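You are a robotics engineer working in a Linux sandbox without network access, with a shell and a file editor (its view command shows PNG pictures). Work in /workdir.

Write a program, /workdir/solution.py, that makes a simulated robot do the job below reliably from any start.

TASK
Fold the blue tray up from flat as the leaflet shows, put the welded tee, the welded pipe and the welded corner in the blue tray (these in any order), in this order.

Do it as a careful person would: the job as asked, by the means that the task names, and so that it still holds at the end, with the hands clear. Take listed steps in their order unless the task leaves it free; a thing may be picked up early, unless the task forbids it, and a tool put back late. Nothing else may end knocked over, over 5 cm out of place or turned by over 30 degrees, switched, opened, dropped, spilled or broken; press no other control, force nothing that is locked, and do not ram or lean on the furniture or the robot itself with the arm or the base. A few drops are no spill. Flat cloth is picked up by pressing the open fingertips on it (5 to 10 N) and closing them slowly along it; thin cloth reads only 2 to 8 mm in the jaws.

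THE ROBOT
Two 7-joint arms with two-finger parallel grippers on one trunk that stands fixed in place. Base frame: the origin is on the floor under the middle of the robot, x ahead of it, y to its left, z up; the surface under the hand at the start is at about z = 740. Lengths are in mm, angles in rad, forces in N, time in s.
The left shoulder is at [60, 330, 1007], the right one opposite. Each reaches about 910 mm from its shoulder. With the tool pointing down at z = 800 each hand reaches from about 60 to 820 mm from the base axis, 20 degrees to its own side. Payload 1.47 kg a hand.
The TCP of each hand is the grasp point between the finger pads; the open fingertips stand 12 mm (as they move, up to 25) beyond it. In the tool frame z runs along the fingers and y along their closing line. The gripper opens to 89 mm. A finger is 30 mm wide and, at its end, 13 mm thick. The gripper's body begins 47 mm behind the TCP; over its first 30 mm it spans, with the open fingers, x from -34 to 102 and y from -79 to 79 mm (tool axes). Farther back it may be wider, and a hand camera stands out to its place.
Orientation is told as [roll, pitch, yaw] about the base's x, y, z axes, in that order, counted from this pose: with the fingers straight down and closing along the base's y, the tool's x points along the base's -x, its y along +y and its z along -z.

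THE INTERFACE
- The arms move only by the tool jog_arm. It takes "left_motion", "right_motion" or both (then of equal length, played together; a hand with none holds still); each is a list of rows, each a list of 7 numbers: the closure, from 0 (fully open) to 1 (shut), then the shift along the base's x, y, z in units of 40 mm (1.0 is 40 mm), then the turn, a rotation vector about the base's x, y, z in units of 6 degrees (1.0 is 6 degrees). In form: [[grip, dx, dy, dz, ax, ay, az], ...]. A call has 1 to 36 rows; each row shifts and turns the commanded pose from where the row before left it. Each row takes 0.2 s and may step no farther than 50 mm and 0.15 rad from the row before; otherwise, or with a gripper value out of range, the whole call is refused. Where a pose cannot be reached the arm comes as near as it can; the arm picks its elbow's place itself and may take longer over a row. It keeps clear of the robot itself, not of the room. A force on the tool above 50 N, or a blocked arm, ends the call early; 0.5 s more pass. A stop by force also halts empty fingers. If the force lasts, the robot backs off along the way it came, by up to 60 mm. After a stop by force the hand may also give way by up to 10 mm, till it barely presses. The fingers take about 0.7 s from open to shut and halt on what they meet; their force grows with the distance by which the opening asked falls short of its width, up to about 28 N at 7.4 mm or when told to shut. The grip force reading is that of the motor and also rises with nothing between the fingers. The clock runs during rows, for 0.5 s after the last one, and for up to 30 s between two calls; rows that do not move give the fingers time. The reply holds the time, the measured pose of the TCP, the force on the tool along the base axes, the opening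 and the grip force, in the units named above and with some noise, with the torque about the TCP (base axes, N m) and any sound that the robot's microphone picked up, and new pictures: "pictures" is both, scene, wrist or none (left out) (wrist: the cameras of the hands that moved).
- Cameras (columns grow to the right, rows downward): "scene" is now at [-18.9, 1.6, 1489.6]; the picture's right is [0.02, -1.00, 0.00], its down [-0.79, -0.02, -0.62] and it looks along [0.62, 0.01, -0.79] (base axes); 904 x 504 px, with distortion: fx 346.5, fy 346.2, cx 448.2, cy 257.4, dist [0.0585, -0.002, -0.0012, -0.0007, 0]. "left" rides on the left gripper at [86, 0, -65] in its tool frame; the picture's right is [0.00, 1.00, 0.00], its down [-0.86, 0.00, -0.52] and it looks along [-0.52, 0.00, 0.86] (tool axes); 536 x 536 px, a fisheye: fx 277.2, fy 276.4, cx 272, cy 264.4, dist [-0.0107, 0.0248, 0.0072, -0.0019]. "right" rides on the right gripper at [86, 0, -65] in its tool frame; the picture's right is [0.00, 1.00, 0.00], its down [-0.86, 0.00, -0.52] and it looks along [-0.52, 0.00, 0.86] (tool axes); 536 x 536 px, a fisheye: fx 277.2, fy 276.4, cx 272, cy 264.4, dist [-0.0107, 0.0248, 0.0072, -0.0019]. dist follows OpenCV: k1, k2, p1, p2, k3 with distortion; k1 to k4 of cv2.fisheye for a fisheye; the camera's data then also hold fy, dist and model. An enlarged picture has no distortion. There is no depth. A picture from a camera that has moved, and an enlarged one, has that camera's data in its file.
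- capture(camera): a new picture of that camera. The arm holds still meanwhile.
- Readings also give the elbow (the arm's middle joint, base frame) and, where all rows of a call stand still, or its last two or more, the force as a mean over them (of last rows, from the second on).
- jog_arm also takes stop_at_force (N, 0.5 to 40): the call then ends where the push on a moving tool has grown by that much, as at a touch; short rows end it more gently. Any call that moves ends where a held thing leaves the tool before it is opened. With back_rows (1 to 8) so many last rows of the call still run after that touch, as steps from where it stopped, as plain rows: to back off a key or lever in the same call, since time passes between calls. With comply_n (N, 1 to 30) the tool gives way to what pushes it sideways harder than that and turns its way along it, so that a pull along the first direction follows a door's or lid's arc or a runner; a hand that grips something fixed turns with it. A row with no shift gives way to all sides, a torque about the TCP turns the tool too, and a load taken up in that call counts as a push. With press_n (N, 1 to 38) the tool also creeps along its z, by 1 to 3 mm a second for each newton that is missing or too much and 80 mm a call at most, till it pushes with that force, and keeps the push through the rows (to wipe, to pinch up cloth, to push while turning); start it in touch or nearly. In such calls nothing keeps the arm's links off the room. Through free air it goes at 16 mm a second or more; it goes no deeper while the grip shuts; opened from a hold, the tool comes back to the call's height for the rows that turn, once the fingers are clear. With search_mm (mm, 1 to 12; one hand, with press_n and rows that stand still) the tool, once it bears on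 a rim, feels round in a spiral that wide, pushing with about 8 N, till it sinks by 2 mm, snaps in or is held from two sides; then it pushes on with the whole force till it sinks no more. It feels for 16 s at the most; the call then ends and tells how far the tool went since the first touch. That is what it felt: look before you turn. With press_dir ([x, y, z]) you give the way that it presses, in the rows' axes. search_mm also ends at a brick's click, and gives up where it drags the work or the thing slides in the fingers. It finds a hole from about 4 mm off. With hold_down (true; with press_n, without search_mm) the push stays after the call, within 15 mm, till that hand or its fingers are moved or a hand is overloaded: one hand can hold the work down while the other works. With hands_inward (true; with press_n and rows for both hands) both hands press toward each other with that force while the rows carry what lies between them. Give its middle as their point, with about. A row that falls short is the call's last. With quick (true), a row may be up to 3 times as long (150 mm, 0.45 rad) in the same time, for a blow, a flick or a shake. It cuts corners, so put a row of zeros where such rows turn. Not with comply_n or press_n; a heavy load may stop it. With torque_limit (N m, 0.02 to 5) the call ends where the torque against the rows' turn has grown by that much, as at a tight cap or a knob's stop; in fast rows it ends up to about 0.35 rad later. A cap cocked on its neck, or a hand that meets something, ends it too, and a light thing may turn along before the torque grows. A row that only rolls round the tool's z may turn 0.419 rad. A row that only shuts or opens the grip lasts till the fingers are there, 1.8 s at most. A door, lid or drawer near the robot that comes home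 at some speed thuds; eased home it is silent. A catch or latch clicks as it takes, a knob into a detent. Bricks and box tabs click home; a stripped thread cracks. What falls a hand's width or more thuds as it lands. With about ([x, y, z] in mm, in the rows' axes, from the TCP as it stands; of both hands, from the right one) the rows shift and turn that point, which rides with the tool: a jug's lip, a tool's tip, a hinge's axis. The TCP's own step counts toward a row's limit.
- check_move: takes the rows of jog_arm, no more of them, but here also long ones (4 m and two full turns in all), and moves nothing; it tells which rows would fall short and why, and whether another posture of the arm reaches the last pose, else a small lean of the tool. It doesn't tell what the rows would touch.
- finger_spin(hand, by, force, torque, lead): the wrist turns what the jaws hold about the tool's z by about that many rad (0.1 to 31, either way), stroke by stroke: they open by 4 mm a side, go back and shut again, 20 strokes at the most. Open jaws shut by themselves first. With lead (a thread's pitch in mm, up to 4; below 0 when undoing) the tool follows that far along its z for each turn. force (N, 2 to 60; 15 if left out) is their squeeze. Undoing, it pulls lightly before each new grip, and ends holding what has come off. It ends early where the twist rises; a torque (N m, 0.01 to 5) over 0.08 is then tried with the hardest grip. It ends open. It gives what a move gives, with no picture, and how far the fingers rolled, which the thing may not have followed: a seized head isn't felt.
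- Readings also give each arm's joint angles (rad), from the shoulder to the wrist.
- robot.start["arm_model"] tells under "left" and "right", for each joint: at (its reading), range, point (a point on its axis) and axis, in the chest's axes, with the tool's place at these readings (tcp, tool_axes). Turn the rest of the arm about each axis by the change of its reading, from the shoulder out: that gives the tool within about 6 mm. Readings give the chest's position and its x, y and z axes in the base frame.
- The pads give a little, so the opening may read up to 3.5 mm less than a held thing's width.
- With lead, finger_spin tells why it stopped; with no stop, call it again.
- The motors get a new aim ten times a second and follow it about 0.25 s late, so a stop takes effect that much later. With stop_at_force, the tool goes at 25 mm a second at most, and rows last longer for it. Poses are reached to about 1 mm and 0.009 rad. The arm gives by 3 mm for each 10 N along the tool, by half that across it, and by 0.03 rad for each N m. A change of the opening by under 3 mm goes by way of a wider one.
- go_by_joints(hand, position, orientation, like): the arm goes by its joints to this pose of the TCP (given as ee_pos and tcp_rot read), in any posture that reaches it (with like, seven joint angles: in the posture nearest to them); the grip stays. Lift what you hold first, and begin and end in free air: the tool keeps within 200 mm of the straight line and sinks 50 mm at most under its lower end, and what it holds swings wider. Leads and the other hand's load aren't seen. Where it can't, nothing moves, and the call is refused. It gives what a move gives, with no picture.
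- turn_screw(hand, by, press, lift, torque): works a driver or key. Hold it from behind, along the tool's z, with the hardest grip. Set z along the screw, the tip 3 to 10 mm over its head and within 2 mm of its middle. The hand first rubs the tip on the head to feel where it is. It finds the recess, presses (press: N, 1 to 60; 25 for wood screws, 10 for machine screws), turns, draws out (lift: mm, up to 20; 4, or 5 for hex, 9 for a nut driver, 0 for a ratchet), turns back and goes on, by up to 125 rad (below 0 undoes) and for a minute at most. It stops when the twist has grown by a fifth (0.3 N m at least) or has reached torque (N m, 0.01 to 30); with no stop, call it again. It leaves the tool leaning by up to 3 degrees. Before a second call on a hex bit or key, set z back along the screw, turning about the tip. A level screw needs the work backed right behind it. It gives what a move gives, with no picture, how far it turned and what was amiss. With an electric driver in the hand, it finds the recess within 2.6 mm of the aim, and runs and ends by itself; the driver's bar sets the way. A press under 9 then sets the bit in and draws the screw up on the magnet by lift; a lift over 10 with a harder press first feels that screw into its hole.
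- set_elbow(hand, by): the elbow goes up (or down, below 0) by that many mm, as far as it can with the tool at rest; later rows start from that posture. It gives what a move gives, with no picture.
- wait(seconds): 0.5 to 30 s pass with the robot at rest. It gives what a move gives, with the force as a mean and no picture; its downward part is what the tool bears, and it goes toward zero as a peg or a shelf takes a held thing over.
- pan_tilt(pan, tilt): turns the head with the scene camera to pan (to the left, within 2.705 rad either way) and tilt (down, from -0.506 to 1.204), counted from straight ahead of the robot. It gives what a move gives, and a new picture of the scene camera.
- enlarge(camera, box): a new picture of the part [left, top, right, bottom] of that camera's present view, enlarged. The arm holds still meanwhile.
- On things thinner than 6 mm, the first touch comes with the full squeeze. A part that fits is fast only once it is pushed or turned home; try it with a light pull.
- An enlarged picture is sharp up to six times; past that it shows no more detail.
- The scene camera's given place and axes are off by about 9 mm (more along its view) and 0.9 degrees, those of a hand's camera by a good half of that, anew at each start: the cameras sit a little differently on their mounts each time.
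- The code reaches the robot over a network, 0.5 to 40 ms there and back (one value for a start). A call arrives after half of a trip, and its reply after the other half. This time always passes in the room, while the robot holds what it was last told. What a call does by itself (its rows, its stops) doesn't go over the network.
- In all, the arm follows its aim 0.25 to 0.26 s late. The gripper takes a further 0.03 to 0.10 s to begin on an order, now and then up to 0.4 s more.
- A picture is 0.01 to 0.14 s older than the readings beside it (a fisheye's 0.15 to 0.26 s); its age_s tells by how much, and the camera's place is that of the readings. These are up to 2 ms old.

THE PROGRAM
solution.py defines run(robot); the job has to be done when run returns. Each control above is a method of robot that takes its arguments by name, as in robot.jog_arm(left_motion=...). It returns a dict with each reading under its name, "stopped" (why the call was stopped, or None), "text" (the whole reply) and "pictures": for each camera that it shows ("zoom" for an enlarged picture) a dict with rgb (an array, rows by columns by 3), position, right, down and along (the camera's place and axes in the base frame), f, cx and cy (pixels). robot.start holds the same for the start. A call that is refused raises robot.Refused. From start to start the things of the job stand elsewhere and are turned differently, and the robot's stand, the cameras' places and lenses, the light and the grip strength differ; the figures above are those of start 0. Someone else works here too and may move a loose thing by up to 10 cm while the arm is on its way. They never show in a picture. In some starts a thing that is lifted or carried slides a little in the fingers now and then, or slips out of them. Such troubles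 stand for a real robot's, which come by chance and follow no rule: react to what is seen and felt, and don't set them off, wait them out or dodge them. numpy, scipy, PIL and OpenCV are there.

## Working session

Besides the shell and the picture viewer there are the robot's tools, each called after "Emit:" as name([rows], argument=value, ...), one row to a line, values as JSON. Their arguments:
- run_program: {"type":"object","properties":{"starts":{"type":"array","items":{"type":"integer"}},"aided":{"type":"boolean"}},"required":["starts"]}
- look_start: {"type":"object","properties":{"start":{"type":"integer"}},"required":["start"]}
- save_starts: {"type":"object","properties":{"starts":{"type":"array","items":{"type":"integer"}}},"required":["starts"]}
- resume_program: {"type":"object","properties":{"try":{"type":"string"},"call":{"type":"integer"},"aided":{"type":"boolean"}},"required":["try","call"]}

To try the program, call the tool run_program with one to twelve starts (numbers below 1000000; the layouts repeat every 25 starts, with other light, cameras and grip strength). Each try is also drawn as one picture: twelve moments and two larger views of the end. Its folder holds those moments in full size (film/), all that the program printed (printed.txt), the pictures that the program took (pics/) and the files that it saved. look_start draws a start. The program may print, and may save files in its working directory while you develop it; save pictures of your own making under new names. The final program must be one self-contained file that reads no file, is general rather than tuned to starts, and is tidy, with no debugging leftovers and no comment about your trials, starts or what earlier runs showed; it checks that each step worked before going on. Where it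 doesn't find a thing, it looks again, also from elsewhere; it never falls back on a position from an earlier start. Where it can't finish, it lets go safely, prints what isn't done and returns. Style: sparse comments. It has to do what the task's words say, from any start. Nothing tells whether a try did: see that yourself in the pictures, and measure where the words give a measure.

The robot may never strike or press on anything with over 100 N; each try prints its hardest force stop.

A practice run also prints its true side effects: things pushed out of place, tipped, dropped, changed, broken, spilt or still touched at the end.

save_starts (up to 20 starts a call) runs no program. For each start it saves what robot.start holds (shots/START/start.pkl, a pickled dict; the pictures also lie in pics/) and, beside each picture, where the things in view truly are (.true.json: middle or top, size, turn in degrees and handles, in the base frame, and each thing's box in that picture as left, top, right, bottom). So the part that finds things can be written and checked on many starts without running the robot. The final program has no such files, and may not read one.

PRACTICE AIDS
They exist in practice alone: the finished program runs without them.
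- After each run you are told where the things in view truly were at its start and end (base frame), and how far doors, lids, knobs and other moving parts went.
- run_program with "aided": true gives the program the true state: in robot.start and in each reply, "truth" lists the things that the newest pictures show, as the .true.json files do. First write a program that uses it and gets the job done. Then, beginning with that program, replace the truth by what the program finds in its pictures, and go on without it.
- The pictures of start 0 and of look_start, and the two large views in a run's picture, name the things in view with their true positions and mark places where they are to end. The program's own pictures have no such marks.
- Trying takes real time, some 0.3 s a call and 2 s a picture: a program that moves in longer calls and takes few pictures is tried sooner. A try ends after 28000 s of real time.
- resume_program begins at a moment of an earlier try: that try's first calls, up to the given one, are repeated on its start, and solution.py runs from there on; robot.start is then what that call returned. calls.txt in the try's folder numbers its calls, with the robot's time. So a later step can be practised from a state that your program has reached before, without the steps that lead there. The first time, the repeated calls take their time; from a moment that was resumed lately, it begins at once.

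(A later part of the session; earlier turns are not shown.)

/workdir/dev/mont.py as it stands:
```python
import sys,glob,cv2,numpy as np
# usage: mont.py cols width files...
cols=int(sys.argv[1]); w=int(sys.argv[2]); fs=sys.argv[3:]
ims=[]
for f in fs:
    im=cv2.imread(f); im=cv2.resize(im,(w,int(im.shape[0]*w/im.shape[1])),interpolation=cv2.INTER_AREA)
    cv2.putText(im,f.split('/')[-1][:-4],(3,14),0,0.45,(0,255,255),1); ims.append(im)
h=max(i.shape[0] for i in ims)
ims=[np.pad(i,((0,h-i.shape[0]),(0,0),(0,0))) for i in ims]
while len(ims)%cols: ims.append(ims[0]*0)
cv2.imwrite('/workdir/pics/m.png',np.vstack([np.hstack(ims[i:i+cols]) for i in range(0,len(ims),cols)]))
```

```bash
cd /workdir; cat dev/pair.py; cat dev/e13.py; cat dev/mk.sh
```

```text
STILL=[(None,)]
OTHER={'left':'right','right':'left'}
sn=lambda a: np.sin(np.radians(a)); cs=lambda a: np.cos(np.radians(a))
UP=A(0,0,1)
JC=A(.5,.74,1.66,2.08,5.5,1.77,0)*1e-6
def give(g,h,F):
    m=g.robot.start['arm_model'][h]; q=g.r[h+'_joint angles']; R=np.eye(3); t=np.zeros(3); js=[]
    for p,a,a0,a1 in zip(m['point'],m['axis'],m['at'],q):
        p=R@p+t; a=R@a; js.append((p,a)); Q=rv(a*(a1-a0)); R=Q@R; t=Q@(t-p)+p
    z=R@np.array(m['tool_axes'][2]); tip=R@m['tcp']+t+24*z
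    J=np.array([np.cross(a,tip-p) for p,a in js]).T
    return (J@np.diag(JC)@J.T+.16*np.outer(z,z)+.04*np.eye(3))@F
class Pair:
    """both hands facing each other across the tray; ax=0: across the short axis, 1: along the long one"""
    def __init__(s,g,t,ax):
        s.g=g; s.t=t; s.ax=ax; s.z0={h:0. for h in HANDS}; s.sg={'right':-1,'left':1}
        s.u={h:t.R[:,ax]*s.sg[h] for h in HANDS}
        s.B={h:t.R@rz(0 if ax==0 else 90*s.sg[h])@R0 for h in HANDS}
        s.b={h:A(0,0) for h in HANDS}
    def R(s,h,lean,side=0): return rv(-s.u[h]*np.radians(side))@rv(np.cross(UP,s.u[h])*np.radians(lean))@s.B[h]
    def off(s,h): return A(-15*np.sign(s.B[h][:,0]@s.u[h]),0,24.5)
    def pose(s,h,x,z,lean=1,S=0,V=0,side=0):
        R=s.R(h,lean,side)
        return s.t.c+s.u[h]*x+UP*(z+s.z0[h])-R@s.off(h)-give(s.g,h,s.u[h]*S+UP*V),R,1
    def go(s,*way,**kw): return s.g.go(**{h:[s.pose(h,*w) for w in way] for h in HANDS},**kw)
    def at(s,h):
        d=s.g.pos(h)+s.g.rot(h)@s.off(h)-s.t.c
        return d@s.u[h],d[2]-s.z0[h]
    def F(s,h): f=s.g.force(h); return f@s.u[h],f[2]
    def txt(s): return ' | '.join('%s %.0f %.1f F %.1f %.1f'%(h[0],*s.at(h),*s.F(h)) for h in HANDS)
    def log(s,tag,pic=0):
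        if pic: s.g.zoom_at(s.t(0,0,40),120)
        else: s.g.cap('right'); s.g.cap('left')
        s.g.angles(f"{tag} {s.txt()} |")
    def land(s,x):
        s.go((x,8)); z={h:-.5 for h in HANDS}
        for i in range(6):
            s.g.go(**{h:[s.pose(h,x,z[h],1,0,3)]*4 for h in HANDS},step=5)
            up=[h for h in HANDS if s.F(h)[1]<2]
            if not up: break
            for h in up: z[h]-=2.5
        for h in HANDS: s.z0[h]+=s.at(h)[1]
    def track(s,x,z,S,V=0,tag=None):
        g=s.g
        g.go(**{h:[s.pose(h,x+s.b[h][0],z+s.b[h][1],1,S,V)]*3 for h in HANDS},step=4)
        a={h:s.at(h) for h in HANDS}; Sm=np.mean([s.F(h)[0] for h in HANDS]); mid=(a['left'][0]-a['right'][0])/2
        for h in HANDS:
            s.b[h][0]+= np.clip(((Sm-S)*.6-mid*s.sg[h])*.7,-3,3)
            if z>0: s.b[h][1]+=np.clip((z-a[h][1])*.7,-2,2)
        if tag is not None: s.log(tag)
def resync(g,*hs):
    g.go(**{h:STILL*2 for h in hs})
    for h in hs: g.sync(h)
def drag(g,h,to,yaw=0,n=10):
    t=Tray(g); R=t.R@R0
    g.mv(h,(pad(t(0,0,80),R,0,0),R,0),(pad(t(0,0,8),R,0,0),))
    g.mv(h,(pad(t(0,0,1),R,0,0),),*STILL*3,step=4)
    for i in range(3):
        p=g.cmd[h][0]
        r=g.mv(h,*STILL*3,(A(*to,p[2]),rz(yaw)@R0),*STILL*2,step=10,turn=.05,press_n=n,press_dir=[0,0,-1])
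        if not r['stopped']: break
    g.sync(h); g.mv(h,(g.cmd[h][0]+A(0,0,90),)); resync(g,h); look(g,'drag')
def lift_pair(p,hinge,S0,steps,verbose=False):
    g=p.g; e=hinge+63
    g.go(left=[p.pose('left',e+12,110)]); g.go(right=[p.pose('right',e+12,110)]); p.go((e+12,30)); resync(g,*HANDS); p.land(e+12)
    p.go((e+2,0,1,0,1.5),step=4)
    p.track(e,0,S0,1.5,0 if verbose else None); p.track(e,7,S0,0,1 if verbose else None)
    for th,S,V in steps:
        p.track(hinge+63*cs(th),63*sn(th)-th/15,S,V,tag=th if verbose or th==steps[-1][0] else None)
    x,z=hinge+63*cs(th),63*sn(th)
    p.go((x-1,z-4),(e+8,z-6),(e+10,2),step=6); look(g,'rel')
def over(p,w,top,fence,force=0):
    g=p.g; h=OTHER[w]
    def edge(th,S,drop): return p.pose(w,66.5+63*cs(th)+1.5*sn(th)-.65*S,63*sn(th)-drop,1,S,2,min(12,max(0,th-22)/3))
    def tip(th,rho,S,lean,V=0): return p.pose(w,68+rho*cs(th)-.65*S,1.5+rho*sn(th),lean,S,V,12)
    g.mv(h,p.pose(h,*fence),step=10)
    g.mv(w,edge(11,0,10),step=6)
    g.mv(w,*[edge(*a) for a in ((14,9,11),(22,13,12),(32,11,13),(44,8,14),(56,6,15),(68,5,16),(80,4,16),(90,4,16))],step=4)
    g.mv(w,*[tip(th,47,4*sn(th),(th-90)*.3,-5*cs(th)) for th in np.linspace(97,top,6)],*STILL*2,step=4,turn=.06); p.log('top')
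    if force: g.mv(w,tip(150,47,3,15,force),*STILL*2,step=2); p.log('forced')
    g.take(g.robot.wait(seconds=30))
    g.mv(w,*[tip(th,50,0,10) for th in (120,105,90)],p.pose(w,100,45,10,0,0,12),step=8)
def long_walls(g):
    t=Tray(g); p=Pair(g,t,0)
    lift_pair(p,66.5,12,((7,24,0),(14,24,1),(22,23,4),(31,18,5)))
    t.c[:2]=Tray(g).c[:2]
    over(p,'left',140,(128,1,1))
    g.cap('left'); t.c[:2]=Tray(g).c[:2]
    g.mv('left',p.pose('left',90,8,8,0,0,12))
    over(p,'right',140,(69,2,8,0,0,12),25)
    g.mv('left',p.pose('left',95,10,4,0,0,12))
    p.go((100,120,1,0,0,12)); look(g,'long')
def hold(g,h,t,y,n=20):
    R=t.R@R0
    g.mv(h,(pad(t(0,y,110),R,.2,0),R,.2),(pad(t(0,y,12),R,.2,0),)); resync(g,h)
    g.mv(h,(pad(t(0,y,3),R,.2,0),),(pad(t(0,y,3),R,.2,0)-give(g,h,UP*n),),*STILL*3,step=4); print('hold',g.force(h))
def ears(g,w,top=150):
    h=OTHER[w]; e=1 if w=='left' else -1
    g.cap(); t=Tray(g); R=t.R@rx(-12*e)@R0
    g.go(**{w:[(pad(t(0,e*170,120),R,1,0),R,1)]}); hold(g,h,t,-e*90,16); resync(g,w)
    for s in (-1,1):
        def P(a,z=22,gap=0):
            n=15*abs(cs(a))+8*abs(sn(a))+1.5+gap
            return (pad(t(s*(66.5-45*sn(a)+n*cs(a)),e*(105+45*cs(a)+n*sn(a)),z),R,1,0),)
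        g.mv(w,P(0,100,24),P(0,22,24))
        g.mv(w,*[P(a) for a in range(0,91,15)],step=8)
        g.mv(w,*[P(a) for a in np.linspace(102,top,6)],*STILL*2,step=8)
        g.mv(w,*[P(a) for a in (140,120,100,80,60)],P(55,22,5),step=10); g.mv(w,P(55,100,5))
    g.mv(h,(pad(t(0,-e*90,4),t.R@R0,.2,0),),step=5); g.mv(h,(pad(t(0,-e*90,120),t.R@R0,.2,0),)); resync(g,h); look(g,'ears',1)
def ends_lift(g):
    g.cap(); t=Tray(g); p=Pair(g,t,1)
    lift_pair(p,176,9,((7,14,0),(14,14,1),(24,13,2),(35,13,5),(47,12,8)))
    p.go((250,130))
def grip_wall(g,h):
    g.cap(); t=Tray(g); e=1 if h=='left' else -1
    R=t.R@rx(-e*8)@rz(90*e)@R0
    g.mv(h,(t(68,e*58,140),R,.5)); resync(g,h)
    g.mv(h,(t(68,e*58,48),),(t(66.5,e*58,48),None,1),*STILL*4,step=20); look(g,'grip %.1f'%g.r[h+'_gripper_width'])
def let_go(g,h):
    g.mv(h,(None,None,.55),*STILL*3); g.mv(h,(g.cmd[h][0]+UP*100,))
def nudge(g,w):
    g.cap(); t=Tray(g); e=1 if w=='left' else -1; R=t.R@rz(90*e)@R0
    P=lambda x,z: (pad(t(x,e*85,z),R,1,0),R,1)
    g.mv(w,P(-108,130),P(-108,45)); g.mv(w,P(-73,45),P(-90,45),step=4); g.mv(w,P(-108,45),P(-108,130)); look(g,'nudge')
def end_up(g,w):
    g.cap(); t=Tray(g); p=Pair(g,t,1)
    def tip(ga,drop,S,lean=1): return p.pose(w,108+121*cs(ga),121*sn(ga)-drop,lean,S)
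    g.mv(w,p.pose(w,252,130),p.pose(w,252,20)); resync(g,w); g.mv(w,p.pose(w,250,1),p.pose(w,238,1),step=6)
    for seg in (((8,12,3),(15,14,4),(22,16,4)),((30,20,3),(40,24,3)),((50,28,2.5),(60,30,2,5),(72,30,2,10)),((84,28,2,15),(95,26,2,20),(105,25,2,25))):
        g.mv(w,*[tip(*a) for a in seg],*STILL*2,step=6,turn=.06); g.cap(w); g.angles(f'{seg[-1][0]} {g.force(w)}')
    g.mv(w,p.pose(w,150,100,20),p.pose(w,200,100,10),p.pose(w,215,150,1),step=15); look(g,'rest',1)
def roll(g,h):
    g.cap(); t=Tray(g); e=1 if h=='left' else -1
    def pose(u,z,w,lam,F=(0,0)):
        R=t.R@rx(-e*lam)@R0; c=1-w/89
        return pad(t(0,e*(108+u),z),R,c,-e)-give(g,h,t.R@A(0,e*F[0],F[1])),R,c
    def at(ph,th,lam,V,slack=0,d=38):
        b=th+np.interp(ph,(0,45,90),(20,35,90))
        u,z=63.5*cs(th)+7*cs(b)-d*cs(ph)-1.5*sn(ph),1.5+63.5*sn(th)+7*sn(b)-d*sn(ph)+1.5*cs(ph)
        w=(1.5+z*cs(th)/sn(th)-u)/(cs(lam)+sn(lam)*cs(th)/sn(th))
        return pose(u,z,w+slack,lam,(0,V))
    def log(tag,pic=0):
        g.cap(h)
        if pic: g.zoom_at(t(0,e*60,40),80)
        g.angles(f"{tag} {g.force(h)} w {g.r[h+'_gripper_width']}")
    g.mv(h,pose(105,150,62,0),pose(105,75,62,30)); resync(g,h)
    g.mv(h,pose(45,85,62,30),pose(10,96,62,30),pose(-20,100,62,30,(2,1)),at(-30,90,30,3,14),*STILL*2,step=8); log(-30)
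    g.mv(h,at(-15,90,30,4,12),at(0,89,30,4,4),*STILL*2,step=4); log(0,1)
    for a in ((10,85,27,4),(25,85,22,4),(40,85,15,3),(55,86,8,2),(70,88,3,1),(85,90,0,1)):
        g.mv(h,at(*a),*STILL*2,step=3,turn=.04); log(a[0],a[0] in (40,70))
        if np.linalg.norm(g.force(h))>25: break
    else:
        g.mv(h,(None,None,1),*STILL*4); log('shut',1)
    g.mv(h,(None,None,.5),*STILL*3); g.mv(h,(g.cmd[h][0]+UP*110,)); log('free',1)
LOG=[]
_go2=Rig.go
def _go3(s,**kw):
    r=_go2(s,**kw)
    if not r['stopped'] and 'press_n' not in kw:
        for h in HANDS:
            if kw.get(h): LOG.append(dict(h=h,cmd=s.cmd[h],pos=s.pos(h),rot=s.rot(h),F=s.force(h),T=np.array(s.r[h+'_torque']),q=np.array(s.r[h+'_joint angles']),t=s.r['clock']))
        pickle.dump((LOG,s.robot.start['arm_model'],s.r['chest position'],s.r['chest axes']),open('log.pkl','wb'))
    return r
Rig.go=_go3
def run(robot):
    g = Rig(robot); g.cap('left')
    drag(g,'left',(490,50))
    long_walls(g)
    g.mv('right',(A(420,-150,900),)); ears(g,'left'); ears(g,'right')
    ends_lift(g)
    grip_wall(g,'right'); nudge(g,'left'); end_up(g,'left'); roll(g,'left')
#!/bin/bash
cd /workdir/dev; cat "$@" > /workdir/solution.py; python3 -m py_compile /workdir/solution.py
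```

```bash
cd /workdir; ls runs | tail -30; ls runs/027_start7 runs/027_start7/pics | head -80; cat shots/7/pics/*scene.true.json | head -c 6000
```

```text
002_start0
003_start7
004_start7
005_start7
006_start7
007_start7
008_start7
009_start7
010_start7
011_start7
012_start7
013_start7
014_start7
015_start7
016_start7
017_start7
018_start7
019_start7
020_start7
021_start7
022_start7
023_start7
024_start7
025_start7
026_start7
027_start7
runs/027_start7:
calls.txt
film
film.png
log.pkl
pics
printed.txt
solution.py

runs/027_start7/pics:
000_left.json
000_left.png
000_right.json
000_right.png
000_scene.json
000_scene.png
001_left.json
001_left.png
009_scene.json
009_scene.png
026_right.json
026_right.png
027_left.json
027_left.png
029_scene.json
029_scene.png
035_right.json
035_right.png
036_left.json
036_left.png
040_left.json
040_left.png
048_right.json
048_right.png
049_left.json
049_left.png
052_right.json
052_right.png
053_left.json
053_left.png
059_scene.json
059_scene.png
061_scene.json
061_scene.png
085_scene.json
085_scene.png
086_zoom.json
086_zoom.png
087_scene.json
087_scene.png
110_scene.json
110_scene.png
111_zoom.json
111_zoom.png
112_scene.json
112_scene.png
128_right.json
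128_right.png
129_left.json
129_left.png
132_scene.json
132_scene.png
134_scene.json
134_scene.png
138_scene.json
138_scene.png
139_scene.json
139_scene.png
143_scene.json
143_scene.png
144_scene.json
144_scene.png
149_left.json
149_left.png
151_left.json
151_left.png
154_left.json
154_left.png
156_left.json
156_left.png
{"time_s": 0.0, "things": [{"name": "blue tray", "centre": [565.0, 71.0, 741.0], "size": [216.0, 133.0, 3.0], "yaw": -92.0, "tilt": 0, "foot_top_z": [740.0, 743.0], "box": [382, 218, 479, 268]}, {"name": "welded tee", "centre": [566.0, 444.0, 758.0], "size": [56.0, 40.0, 36.0], "yaw": -146.0, "tilt": 0, "foot_top_z": [740.0, 776.0], "box": [262, 219, 287, 249]}, {"name": "blue tray inside", "top": [569.0, 71.0, 743.0], "size": [172.0, 106.0], "yaw": -92.0}, {"name": "welded pipe", "centre": [515.0, -297.0, 760.0], "size": [33.0, 33.0, 40.0], "yaw": 98.0, "tilt": 0, "foot_top_z": [740.0, 780.0], "box": [587, 247, 607, 269]}, {"name": "welded corner", "centre": [431.0, -246.0, 758.0], "size": [40.0, 40.0, 36.0], "yaw": -140.0, "tilt": 0, "foot_top_z": [740.0, 776.0], "box": [563, 275, 584, 306]}, {"name": "blue tray right front ear", "centre": [463.0, -60.0, 741.0], "handles": [[466.0, -84.0, 741.0]], "moves": "turns", "axis": [-1.0, 0.04, 0.0], "pivot": [462.0, -30.0, 741.0], "now": 0.0, "shut_open": [90.0, 0.0], "box": [474, 269, 504, 291]}, {"name": "blue tray right inner wall", "centre": [556.0, -138.0, 741.0], "handles": [[555.0, -161.0, 741.0]], "moves": "turns", "axis": [-1.0, 0.04, 0.0], "pivot": [558.0, -107.0, 741.0], "now": 0.0, "shut_open": [90.0, 0.0], "box": [508, 226, 537, 269]}, {"name": "blue tray right wall top", "centre": [558.0, -103.0, 741.0], "moves": "turns", "axis": [-1.0, 0.04, 0.0], "pivot": [558.0, -100.0, 741.0], "now": 0.0, "shut_open":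 [90.0, 0.0], "box": [505, 225, 509, 269]}, {"name": "blue tray left front ear", "centre": [474.0, 210.0, 741.0], "handles": [[479.0, 234.0, 741.0]], "moves": "turns", "axis": [1.0, -0.04, 0.0], "pivot": [470.0, 180.0, 741.0], "now": 0.0, "shut_open": [90.0, 0.0], "box": [352, 261, 383, 284]}, {"name": "blue tray right outer wall", "centre": [559.0, -69.0, 741.0], "moves": "turns", "axis": [-1.0, 0.04, 0.0], "pivot": [560.0, -37.0, 741.0], "now": 0.0, "shut_open": [90.0, 0.0], "box": [477, 222, 506, 270]}, {"name": "blue tray front wall", "centre": [467.0, 75.0, 741.0], "moves": "turns", "axis": [0.04, 1.0, 0.0], "pivot": [498.0, 74.0, 741.0], "now": 0.0, "shut_open": [90.0, 0.0], "box": [378, 261, 476, 292]}, {"name": "blue tray left outer wall", "centre": [570.0, 211.0, 741.0], "moves": "turns", "axis": [1.0, -0.04, 0.0], "pivot": [569.0, 179.0, 741.0], "now": 0.0, "shut_open": [90.0, 0.0], "box": [354, 216, 391, 262]}, {"name": "blue tray left wall top", "centre": [572.0, 246.0, 741.0], "moves": "turns", "axis": [1.0, -0.04, 0.0], "pivot": [572.0, 242.0, 741.0], "now": 0.0, "shut_open": [90.0, 0.0], "box": [352, 217, 365, 259]}, {"name": "blue tray left inner wall", "centre": [573.0, 280.0, 741.0], "handles": [[574.0, 303.0, 741.0]], "moves": "turns", "axis": [1.0, -0.04, 0.0], "pivot": [572.0, 249.0, 741.0], "now": 0.0, "shut_open": [90.0, 0.0], "box": [325, 217, 363, 259]}, {"name": "blue tray right back ear", "centre": [656.0, -67.0, 741.0], "handles": [[651.0, -92.0, 741.0]], "moves": "turns", "axis": [-1.0, 0.04, 0.0], "pivot": [659.0, -38.0, 741.0], "now": 0.0, "shut_open": [90.0, 0.0], "box": [478, 205, 503, 223]}, {"name": "blue tray left back ear", "centre": [667.0, 202.0, 741.0], "handles": [[664.0, 227.0, 741.0]], "moves": "turns", "axis": [1.0, -0.04, 0.0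], "pivot": [668.0, 172.0, 741.0], "now": 0.0, "shut_open": [90.0, 0.0], "box": [368, 200, 396, 218]}]}
```

View /workdir/start0/pics/000_scene.png

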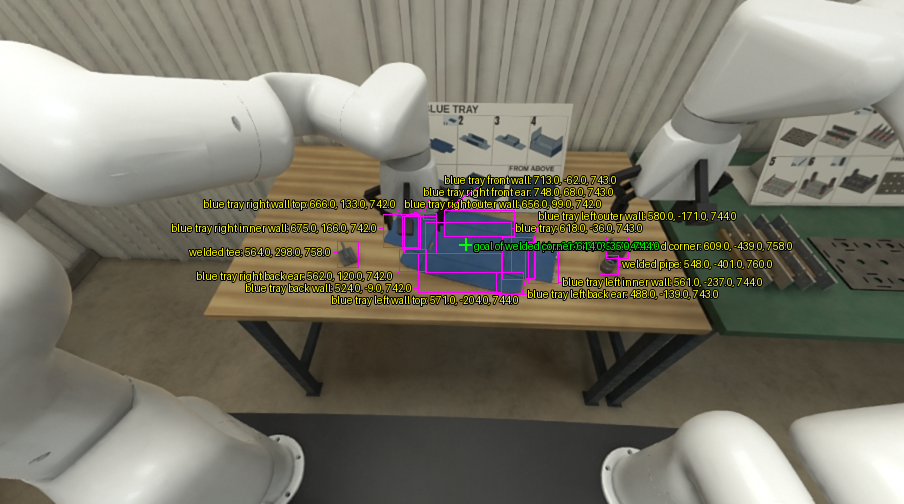

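```bash
cd /workdir; cat runs/026_start7/printed.txt | tail -60; echo ------; cat runs/027_start7/printed.txt; ls runs/026_start7/pics/*zoom.png runs/002_start0/pics/*.png pics
```

```text
   STOP stopped in row 3 (left hand): the held thing left the tool; the commanded pose is now the measured one
drag  [505.0, 56.0, 741.0] -91.0 0
31 l 120 30.6 F 18.3 5.0 | r 122 30.4 F 22.1 5.8 | BW=30 FW=29 [504.0, 56.0, 741.0] -91.0 0
rel BW=10 FW=10 [507.0, 55.0, 741.0] -91.0 0
top l 32 32.8 F 5.5 5.2 | r 129 0.1 F 4.5 1.2 | BW=138 FW=10 LBE=-3 RBE=-3 [506.0, 58.0, 741.0] -90.0 0
top l 73 4.7 F 4.1 1.5 | r 29 32.3 F 4.3 5.0 | BW=91 FW=137 LBE=-1 LFE=-2 RBE=-1 RFE=-2 [516.0, 56.0, 741.0] -89.0 0
long BW=83 FW=82 LBE=-1 LFE=-1 RBE=-1 RFE=-1 [513.0, 56.0, 741.0] -89.0 0
hold [ 2.3  0.  12. ]
top [ 0.4 -0.1 -0.5] BW=82 FW=76 LBE=-1 LFE=158 RBE=-1 RFE=-1 [513.0, 57.0, 741.0] -89.0 0
top [ 0.3  0.6 -0.1] BW=77 FW=76 LBE=155 LFE=94 RBE=-1 RFE=-1 [512.0, 57.0, 741.0] -89.0 0
   STOP stopped in row 3 (right hand): the held thing left the tool; the commanded pose is now the measured one
ears BW=77 FW=76 LBE=92 LFE=94 RBE=-1 RFE=-1 [512.0, 57.0, 741.0] -89.0 0
hold [ 4.4 -1.9 11.5]
top [ 1.6 -0.2  0.4] BW=77 FW=77 LBE=92 LFE=94 RBE=-1 RFE=153 [511.0, 58.0, 741.0] -89.0 0
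top [-0.9 -0.8  0.4] BW=76 FW=77 LBE=92 LFE=94 RBE=158 RFE=91 [511.0, 58.0, 741.0] -89.0 0
   STOP stopped in row 3 (left hand): the held thing left the tool; the commanded pose is now the measured one
ears BW=67 FW=77 LBE=92 LFE=94 RBE=76 RFE=91 [511.0, 58.0, 741.0] -89.0 0
0 l 239 -0.1 F 8.5 1.2 | r 240 -0.0 F 11.0 2.0 | BW=67 FW=77 LBE=92 LFE=94 RBE=76 RFE=91 [510.0, 58.0, 741.0] -89.0 0
1 l 239 6.8 F 8.8 0.4 | r 238 7.1 F 8.6 0.2 | BW=67 FW=77 LBE=92 LFE=94 LIW=1 LOW=2 LWT=1 RBE=76 RFE=91 RIW=1 ROW=2 RWT=1 [511.0, 58.0, 741.0] -89.0 0
7 l 238 7.6 F 14.2 0.9 | r 239 7.0 F 13.1 1.1 | BW=67 FW=77 LBE=92 LFE=94 LIW=2 LOW=2 LWT=2 RBE=76 RFE=91 RIW=1 ROW=2 RWT=1 [511.0, 58.0, 741.0] -89.0 0
14 l 237 13.7 F 12.7 1.9 | r 237 14.6 F 14.4 2.7 | BW=67 FW=77 LBE=92 LFE=94 LIW=6 LWT=6 RBE=76 RFE=91 RIW=7 RWT=6 [511.0, 58.0, 741.0] -89.0 0
24 l 234 25.2 F 13.5 3.5 | r 234 24.6 F 14.5 3.2 | BW=67 FW=77 LBE=92 LFE=94 LIW=12 LWT=11 RBE=76 RFE=91 RIW=12 RWT=11 [511.0, 58.0, 741.0] -89.0 0
35 l 229 34.4 F 13.4 5.2 | r 229 35.2 F 14.2 6.9 | BW=67 FW=77 LBE=92 LFE=94 LIW=19 LWT=14 RBE=76 RFE=91 RIW=20 RWT=14 [511.0, 58.0, 741.0] -89.0 0
45 l 223 42.1 F 12.9 9.5 | r 222 43.7 F 13.8 10.4 | BW=67 FW=77 LBE=92 LFE=94 LIW=30 LWT=12 RBE=76 RFE=91 RIW=34 RWT=10 [511.0, 58.0, 741.0] -89.0 0
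rel BW=67 FW=77 LBE=92 LFE=94 LIW=11 RBE=76 RFE=90 RIW=13 [511.0, 57.0, 742.0] -89.0 0
22 l 217 23.7 F 2.2 0.1 | r 217 23.9 F 2.9 0.0 | BW=67 FW=76 LBE=92 LFE=93 LIW=20 LOW=3 LWT=6 RBE=77 RFE=90 RIW=41 ROW=9 RWT=15 [513.0, 42.0, 741.0] -89.0 0
40 l 197 52.5 F 1.8 0.6 | r 199 51.7 F 1.3 0.7 | BW=67 FW=76 LBE=92 LFE=93 LIW=22 LOW=13 LWT=9 RBE=77 RFE=90 RIW=41 ROW=28 RWT=15 [512.0, 34.0, 743.0] -89.0 1
60 l 167 74.4 F 1.7 0.7 | r 168 75.0 F 1.2 0.4 | BW=67 FW=76 LBE=92 LFE=93 LIW=35 LOW=21 LWT=17 RBE=77 RFE=90 RIW=26 ROW=59 RWT=8 [512.0, 33.0, 741.0] -89.0 0
84 l 119 91.5 F 1.0 -0.4 | r 120 92.8 F 1.1 0.8 | BW=67 FW=76 LBE=92 LFE=93 LIW=28 LOW=47 LWT=13 RBE=100 RFE=107 RIW=31 ROW=94 RWT=11 [513.0, 18.0, 741.0] -89.0 0
103 l 80 93.0 F 0.7 0.7 | r 81 94.0 F 1.9 2.9 | BW=67 FW=75 LBE=92 LFE=93 LIW=23 LOW=75 LWT=10 RBE=110 RFE=127 RIW=44 ROW=98 RWT=18 [513.0, 19.0, 741.0] -89.0 0
up l 80 93.0 F 0.7 0.7 | r 81 94.0 F 1.9 2.9 | BW=67 FW=75 LBE=92 LFE=93 LIW=23 LOW=75 LWT=10 RBE=110 RFE=127 RIW=44 ROW=98 RWT=18 [513.0, 19.0, 741.0] -89.0 0
rest BW=67 FW=74 LBE=91 LFE=93 LIW=16 LOW=35 LWT=5 RBE=94 RFE=91 RIW=22 ROW=51 RWT=6 [513.0, 26.0, 741.0] -89.0 0
touch [ 0.5 -0.4] [0.  0.2] w 62.3 62.2 BW=67 FW=74 LBE=91 LFE=93 LIW=16 LOW=47 LWT=5 RBE=94 RFE=90 RIW=22 ROW=75 RWT=6 [512.0, 35.0, 741.0] -89.0 0
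-30 [ 0.4 -0.8] [-0.3  1.2] w 62.3 62.5 BW=67 FW=74 LBE=91 LFE=93 LIW=15 LOW=71 LWT=5 RBE=102 RFE=108 RIW=39 ROW=95 RWT=16 [512.0, 23.0, 742.0] -89.0 0
0 [12.  26.4] [-9.5  8.9] w 53.1 53.5 BW=67 FW=72 LBE=91 LFE=93 LIW=14 LOW=71 RBE=112 RFE=128 RIW=58 ROW=98 RWT=19 [513.0, 13.0, 741.0] -89.0 0
20 [16.7 38.9] [-12.2  21.7] w 50.1 50.6 BW=67 FW=71 LBE=91 LFE=93 LIW=23 LOW=69 LWT=-1 RBE=113 RFE=126 RIW=74 ROW=99 RWT=11 [513.0, 13.0, 741.0] -89.0 0
   STOP stopped in row 7 (right hand): the force on the tool passed its limit at 50 N (the readings are from after the stop); the commanded pose is now the me
45 [0.8 3.4] [-3.9  9.2] w 38.5 35.4 BW=67 FW=70 LBE=91 LFE=93 LIW=22 LOW=73 LWT=6 RBE=114 RFE=121 RIW=74 ROW=98 RWT=12 [516.0, 17.0, 741.0] -89.0 0
   STOP stopped in row 9 (right hand): the force on the tool passed its limit at 55 N (the readings are from after the stop); the commanded pose is now the me
60 [2.1 5.8] [-3.7  8.6] w 29.5 27.2 BW=70 FW=70 LBE=91 LFE=93 LIW=12 LOW=85 LWT=-1 RBE=115 RFE=116 RIW=74 ROW=98 RWT=13 [518.0, 21.0, 741.0] -89.0 0
   STOP stopped in row 10 (right hand): the force on the tool passed its limit at 53 N (the readings are from after the stop); the commanded pose is now the m
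75 [2.  0.5] [-1.7  7.1] w 19.9 18.2 BW=70 FW=70 LBE=105 LFE=105 LIW=12 LOW=95 LWT=-1 RBE=130 RFE=130 RIW=70 ROW=101 RWT=16 [519.0, 22.0, 741.0] -88.0 0
   STOP stopped in row 13 (right hand): the force on the tool passed its limit at 52 N (the readings are from after the stop); the commanded pose is now the m
90 [2.9 4.4] [-2.7  7.1] w 11.5 6.1 BW=68 FW=70 LBE=111 LFE=111 LIW=10 LOW=97 LWT=-5 RBE=149 RFE=149 RIW=58 ROW=106 RWT=19 [520.0, 22.0, 741.0] -88.0 0
shut [1.7 2.7] [-1.1  7.3] w 10.9 0.0 BW=65 FW=70 LBE=113 LFE=112 LIW=14 LOW=98 LWT=-11 RBE=148 RFE=147 RIW=54 ROW=108 RWT=18 [521.0, 22.0, 741.0] -89.0 0
free [0.9 0.1] [-1.1 -0.4] w 35.3 36.3 BW=67 FW=70 LBE=92 LFE=94 LIW=16 LOW=54 LWT=1 RBE=94 RFE=91 RIW=43 ROW=60 RWT=9 [521.0, -15.0, 741.0] -89.0 0
------
drag  507 56 -91/0
31 l 129 30.7 F 26.3 -0.1 | r 129 27.3 F 27.1 -0.2 |  507 58 -90/1
rel  509 56 -92/0
top l 34 33.1 F 2.5 8.0 | r 128 1.1 F 1.9 0.2 | BW=138 LBE=-4 RBE=-4 510 54 -92/0
top l 74 5.0 F 1.3 4.8 | r 29 30.5 F 0.4 0.1 | BW=83 517 56 -91/0
forced l 74 5.0 F 1.9 4.2 | r 31 11.0 F -1.2 4.7 | BW=83 517 56 -91/0
long BW=83 517 56 -91/0
hold [ 2.9 -1.  12.8]
ears BW=78 LBE=59 516 56 -91/0
hold [ 2.6 -0.7 15.1]
ears BW=78 LBE=59 RBE=76 516 56 -91/0
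47 l 222 43.9 F 12.8 10.1 | r 222 42.9 F 14.0 9.8 | BW=78 LBE=59 LIW=34 LWT=10 RBE=76 RIW=31 RWT=11 518 56 -91/0
rel BW=78 LBE=59 LIW=13 RBE=76 RIW=11 518 55 -91/0
grip 2.6 BW=90 LBE=59 LIW=13 RBE=76 RIW=11 520 56 -91/0
nudge BW=90 LBE=59 LIW=13 RBE=76 RIW=11 520 56 -91/0
22 [-0.5  4.8  0.7] BW=90 LBE=59 LIW=30 LWT=10 RBE=76 RIW=11 521 52 -91/0
40 [-1.4  1.5 -0.2] BW=89 LBE=59 LIW=46 LOW=6 LWT=16 RBE=76 RIW=11 520 54 -91/0
72 [ 0.3 -0.1  0.5] BW=90 LBE=59 LIW=32 RBE=76 RIW=11 520 56 -91/0
105 [0.4 0.7 0. ] BW=90 LBE=59 LIW=32 RBE=76 RIW=11 520 56 -91/0
rest BW=90 LBE=59 LIW=32 RBE=76 RIW=11 520 56 -91/0
-30 [0.3 0.3 0.6] w 55.2 BW=90 LBE=59 LIW=32 RBE=76 RIW=11 520 55 -91/0
0 [ 0.7 -0.4 -0.6] w 52.6 BW=90 LBE=59 LIW=32 RBE=76 RIW=11 520 55 -91/0
10 [-0.1 -0.1 -0.2] w 44.4 BW=90 LBE=59 LIW=32 RBE=76 RIW=11 520 55 -91/0
25 [-0.3  0.4  0.4] w 40.4 BW=90 LBE=59 LIW=32 RBE=76 RIW=11 520 55 -91/0
40 [-0.4  0.1 -0.6] w 34.5 BW=90 LBE=59 LIW=32 RBE=76 RIW=11 520 55 -91/0
55 [0.7 0.4 0. ] w 27.1 BW=90 LBE=59 LIW=32 RBE=76 RIW=11 520 55 -91/0
70 [-0.3  0.4  1.2] w 21.3 BW=90 LBE=59 LIW=32 RBE=76 RIW=11 520 55 -91/0
85 [0.  0.  0.2] w 13.2 BW=90 LBE=59 LIW=32 RBE=76 RIW=11 520 55 -91/0
shut [-0.5  0.6 -0.5] w 0.0 BW=90 LBE=59 LIW=32 RBE=76 RIW=11 520 55 -91/0
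free [-0.7 -0.3 -0.2] w 44.1 BW=90 LBE=59 LIW=32 RBE=76 RIW=11 520 55 -91/0
runs/002_start0/pics/000_left.png
runs/002_start0/pics/000_right.png
runs/002_start0/pics/000_scene.png
runs/002_start0/pics/001_left.png
runs/002_start0/pics/001_scene.png
runs/002_start0/pics/002_zoom.png
runs/002_start0/pics/003_zoom.png
runs/002_start0/pics/004_zoom.png
runs/002_start0/pics/005_zoom.png
runs/002_start0/pics/006_zoom.png
runs/002_start0/pics/007_zoom.png
runs/026_start7/pics/087_zoom.png
runs/026_start7/pics/116_zoom.png
runs/026_start7/pics/168_zoom.png
runs/026_start7/pics/171_zoom.png
runs/026_start7/pics/182_zoom.png
runs/026_start7/pics/193_zoom.png
runs/026_start7/pics/207_zoom.png
runs/026_start7/pics/212_zoom.png

pics:
m.png
```

```bash
cd /workdir; python3 dev/mont.py 2 800 runs/002_start0/pics/00[2-7]_zoom.png
```

```text
(no output)
```

View /workdir/pics/m.png

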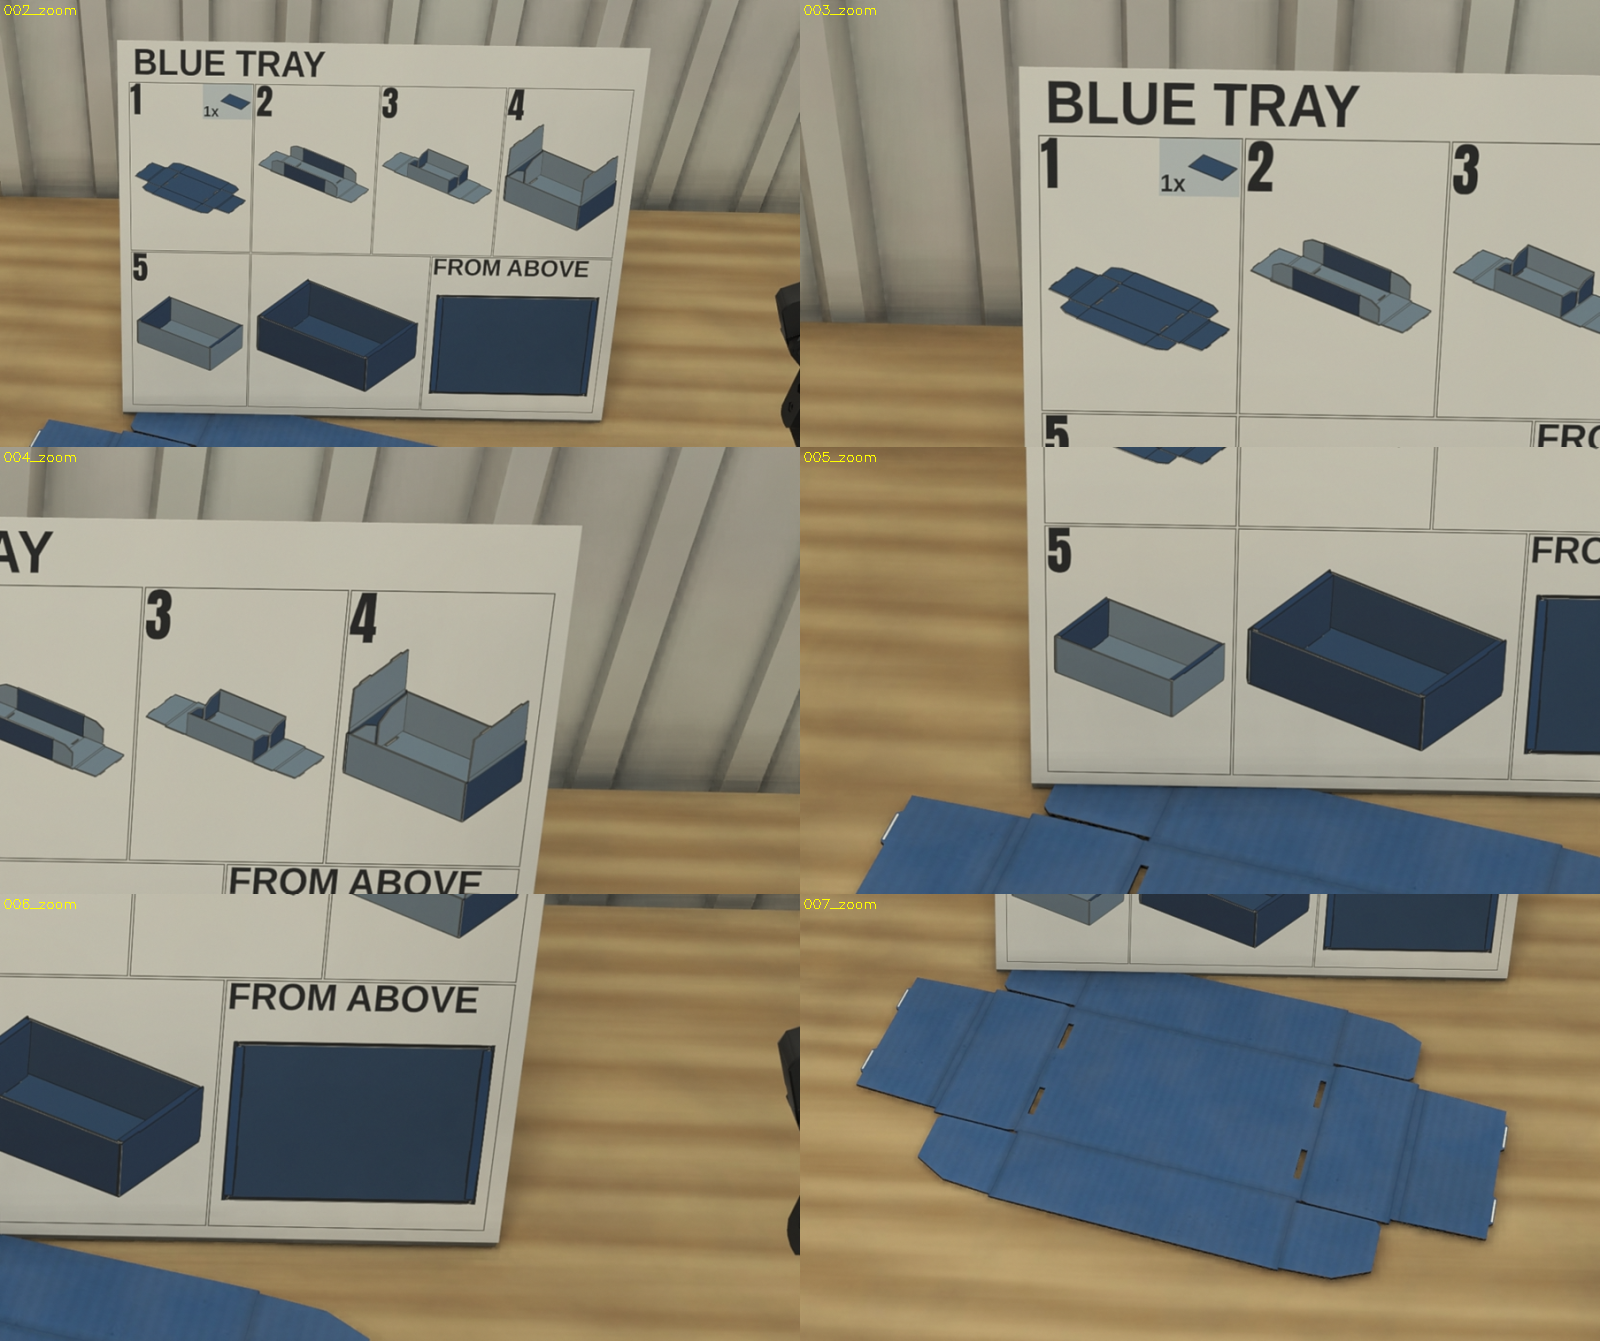

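```bash
cd /workdir; sed -n 108,122p runs/026_start7/calls.txt | cut -c1-150; grep -l "resume\|log.pkl" dev/*.py; python3 - <<'E'
import pickle
d=pickle.load(open('shots/7/start.pkl','rb')); print(d.keys()); print(d['arm_model']['left'])
E
```

```text
108 213.3 s jog_arm
109 213.3 s capture
110 213.3 s capture
111 214.4 s jog_arm
112 214.5 s capture
113 214.5 s capture
114 215.8 s jog_arm
115 215.8 s capture
116 215.8 s capture
117 217.3 s jog_arm
118 217.4 s capture
119 217.4 s capture
120 218.9 s jog_arm
121 218.9 s capture
122 218.9 s capture
dev/pair.py
dict_keys(['stopped', 'text', 'clock', 'left_ee_pos', 'left_tcp_rot', 'left_contact_force', 'left_torque', 'left_gripper_width', 'left_grasp_force', 'left_joint angles', 'left_elbow', 'right_ee_pos', 'right_tcp_rot', 'right_contact_force', 'right_torque', 'right_gripper_width', 'right_grasp_force', 'right_joint angles', 'right_elbow', 'chest position', 'chest axes', 'head pan, tilt', 'pictures', 'arm_model'])
{'at': [0.68644, -0.26372, -0.24016, 1.9998, -0.06301, 1.39853, -2.67629], 'range': [[-3.05433, 3.05433], [-2.02458, 2.05949], [-3.05433, 3.05433], [-0.05236, 3.15905], [-3.05433, 3.05433], [-1.65806, 3.10669], [-3.05433, 3.05433]], 'point': [[60.0, 330.0, 0.0], [60.0, 330.0, 0.0], [0.9, 378.4, 282.9], [46.9, 356.8, 296.2], [362.6, 204.0, 313.6], [362.6, 204.0, 313.6], [430.5, 169.9, 216.6]], 'axis': [[0.0, 0.0, -1.0], [0.6337, 0.7736, 0.0], [0.2016, -0.1651, -0.9654], [0.4379, 0.8969, -0.062], [-0.8806, 0.4418, 0.1715], [0.4484, 0.8938, 0.0], [0.0, -0.0001, 1.0]], 'slides': [False, False, False, False, False, False, False], 'tcp': [430.5, 169.9, 66.8], 'tool_axes': [[-1.0, -0.0004, 0.0], [-0.0004, 1.0, 0.0001], [0.0, 0.0001, -1.0]]}
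```

```bash
cd /workdir; head -3 runs/026_start7/calls.txt; grep -n "enlarge" runs/026_start7/calls.txt; sed -n 92,108p runs/026_start7/calls.txt; wc -l runs/026_start7/calls.txt; python3 dev/mont.py 2 700 runs/026_start7/pics/{116,171,193,212}_zoom.png
```

```text
1 0.1 s capture
2 2.8 s jog_arm
3 4.3 s jog_arm
71:71 143.3 s enlarge
96:96 199.1 s enlarge
145:145 236.8 s enlarge
148:148 239.9 s enlarge
159:159 252.5 s enlarge
170:170 258.9 s enlarge
184:184 268.8 s enlarge
189:189 271.9 s enlarge
92 196.9 s jog_arm
93 198.1 s jog_arm
94 199.0 s jog_arm
95 199.0 s capture
96 199.1 s enlarge
97 199.1 s capture
98 202.0 s jog_arm
99 204.9 s jog_arm
100 206.0 s jog_arm
101 206.9 s jog_arm
102 207.6 s jog_arm
103 209.3 s jog_arm
104 210.4 s jog_arm
105 211.9 s jog_arm
106 211.9 s capture
107 212.0 s capture
108 213.3 s jog_arm
189 runs/026_start7/calls.txt
```

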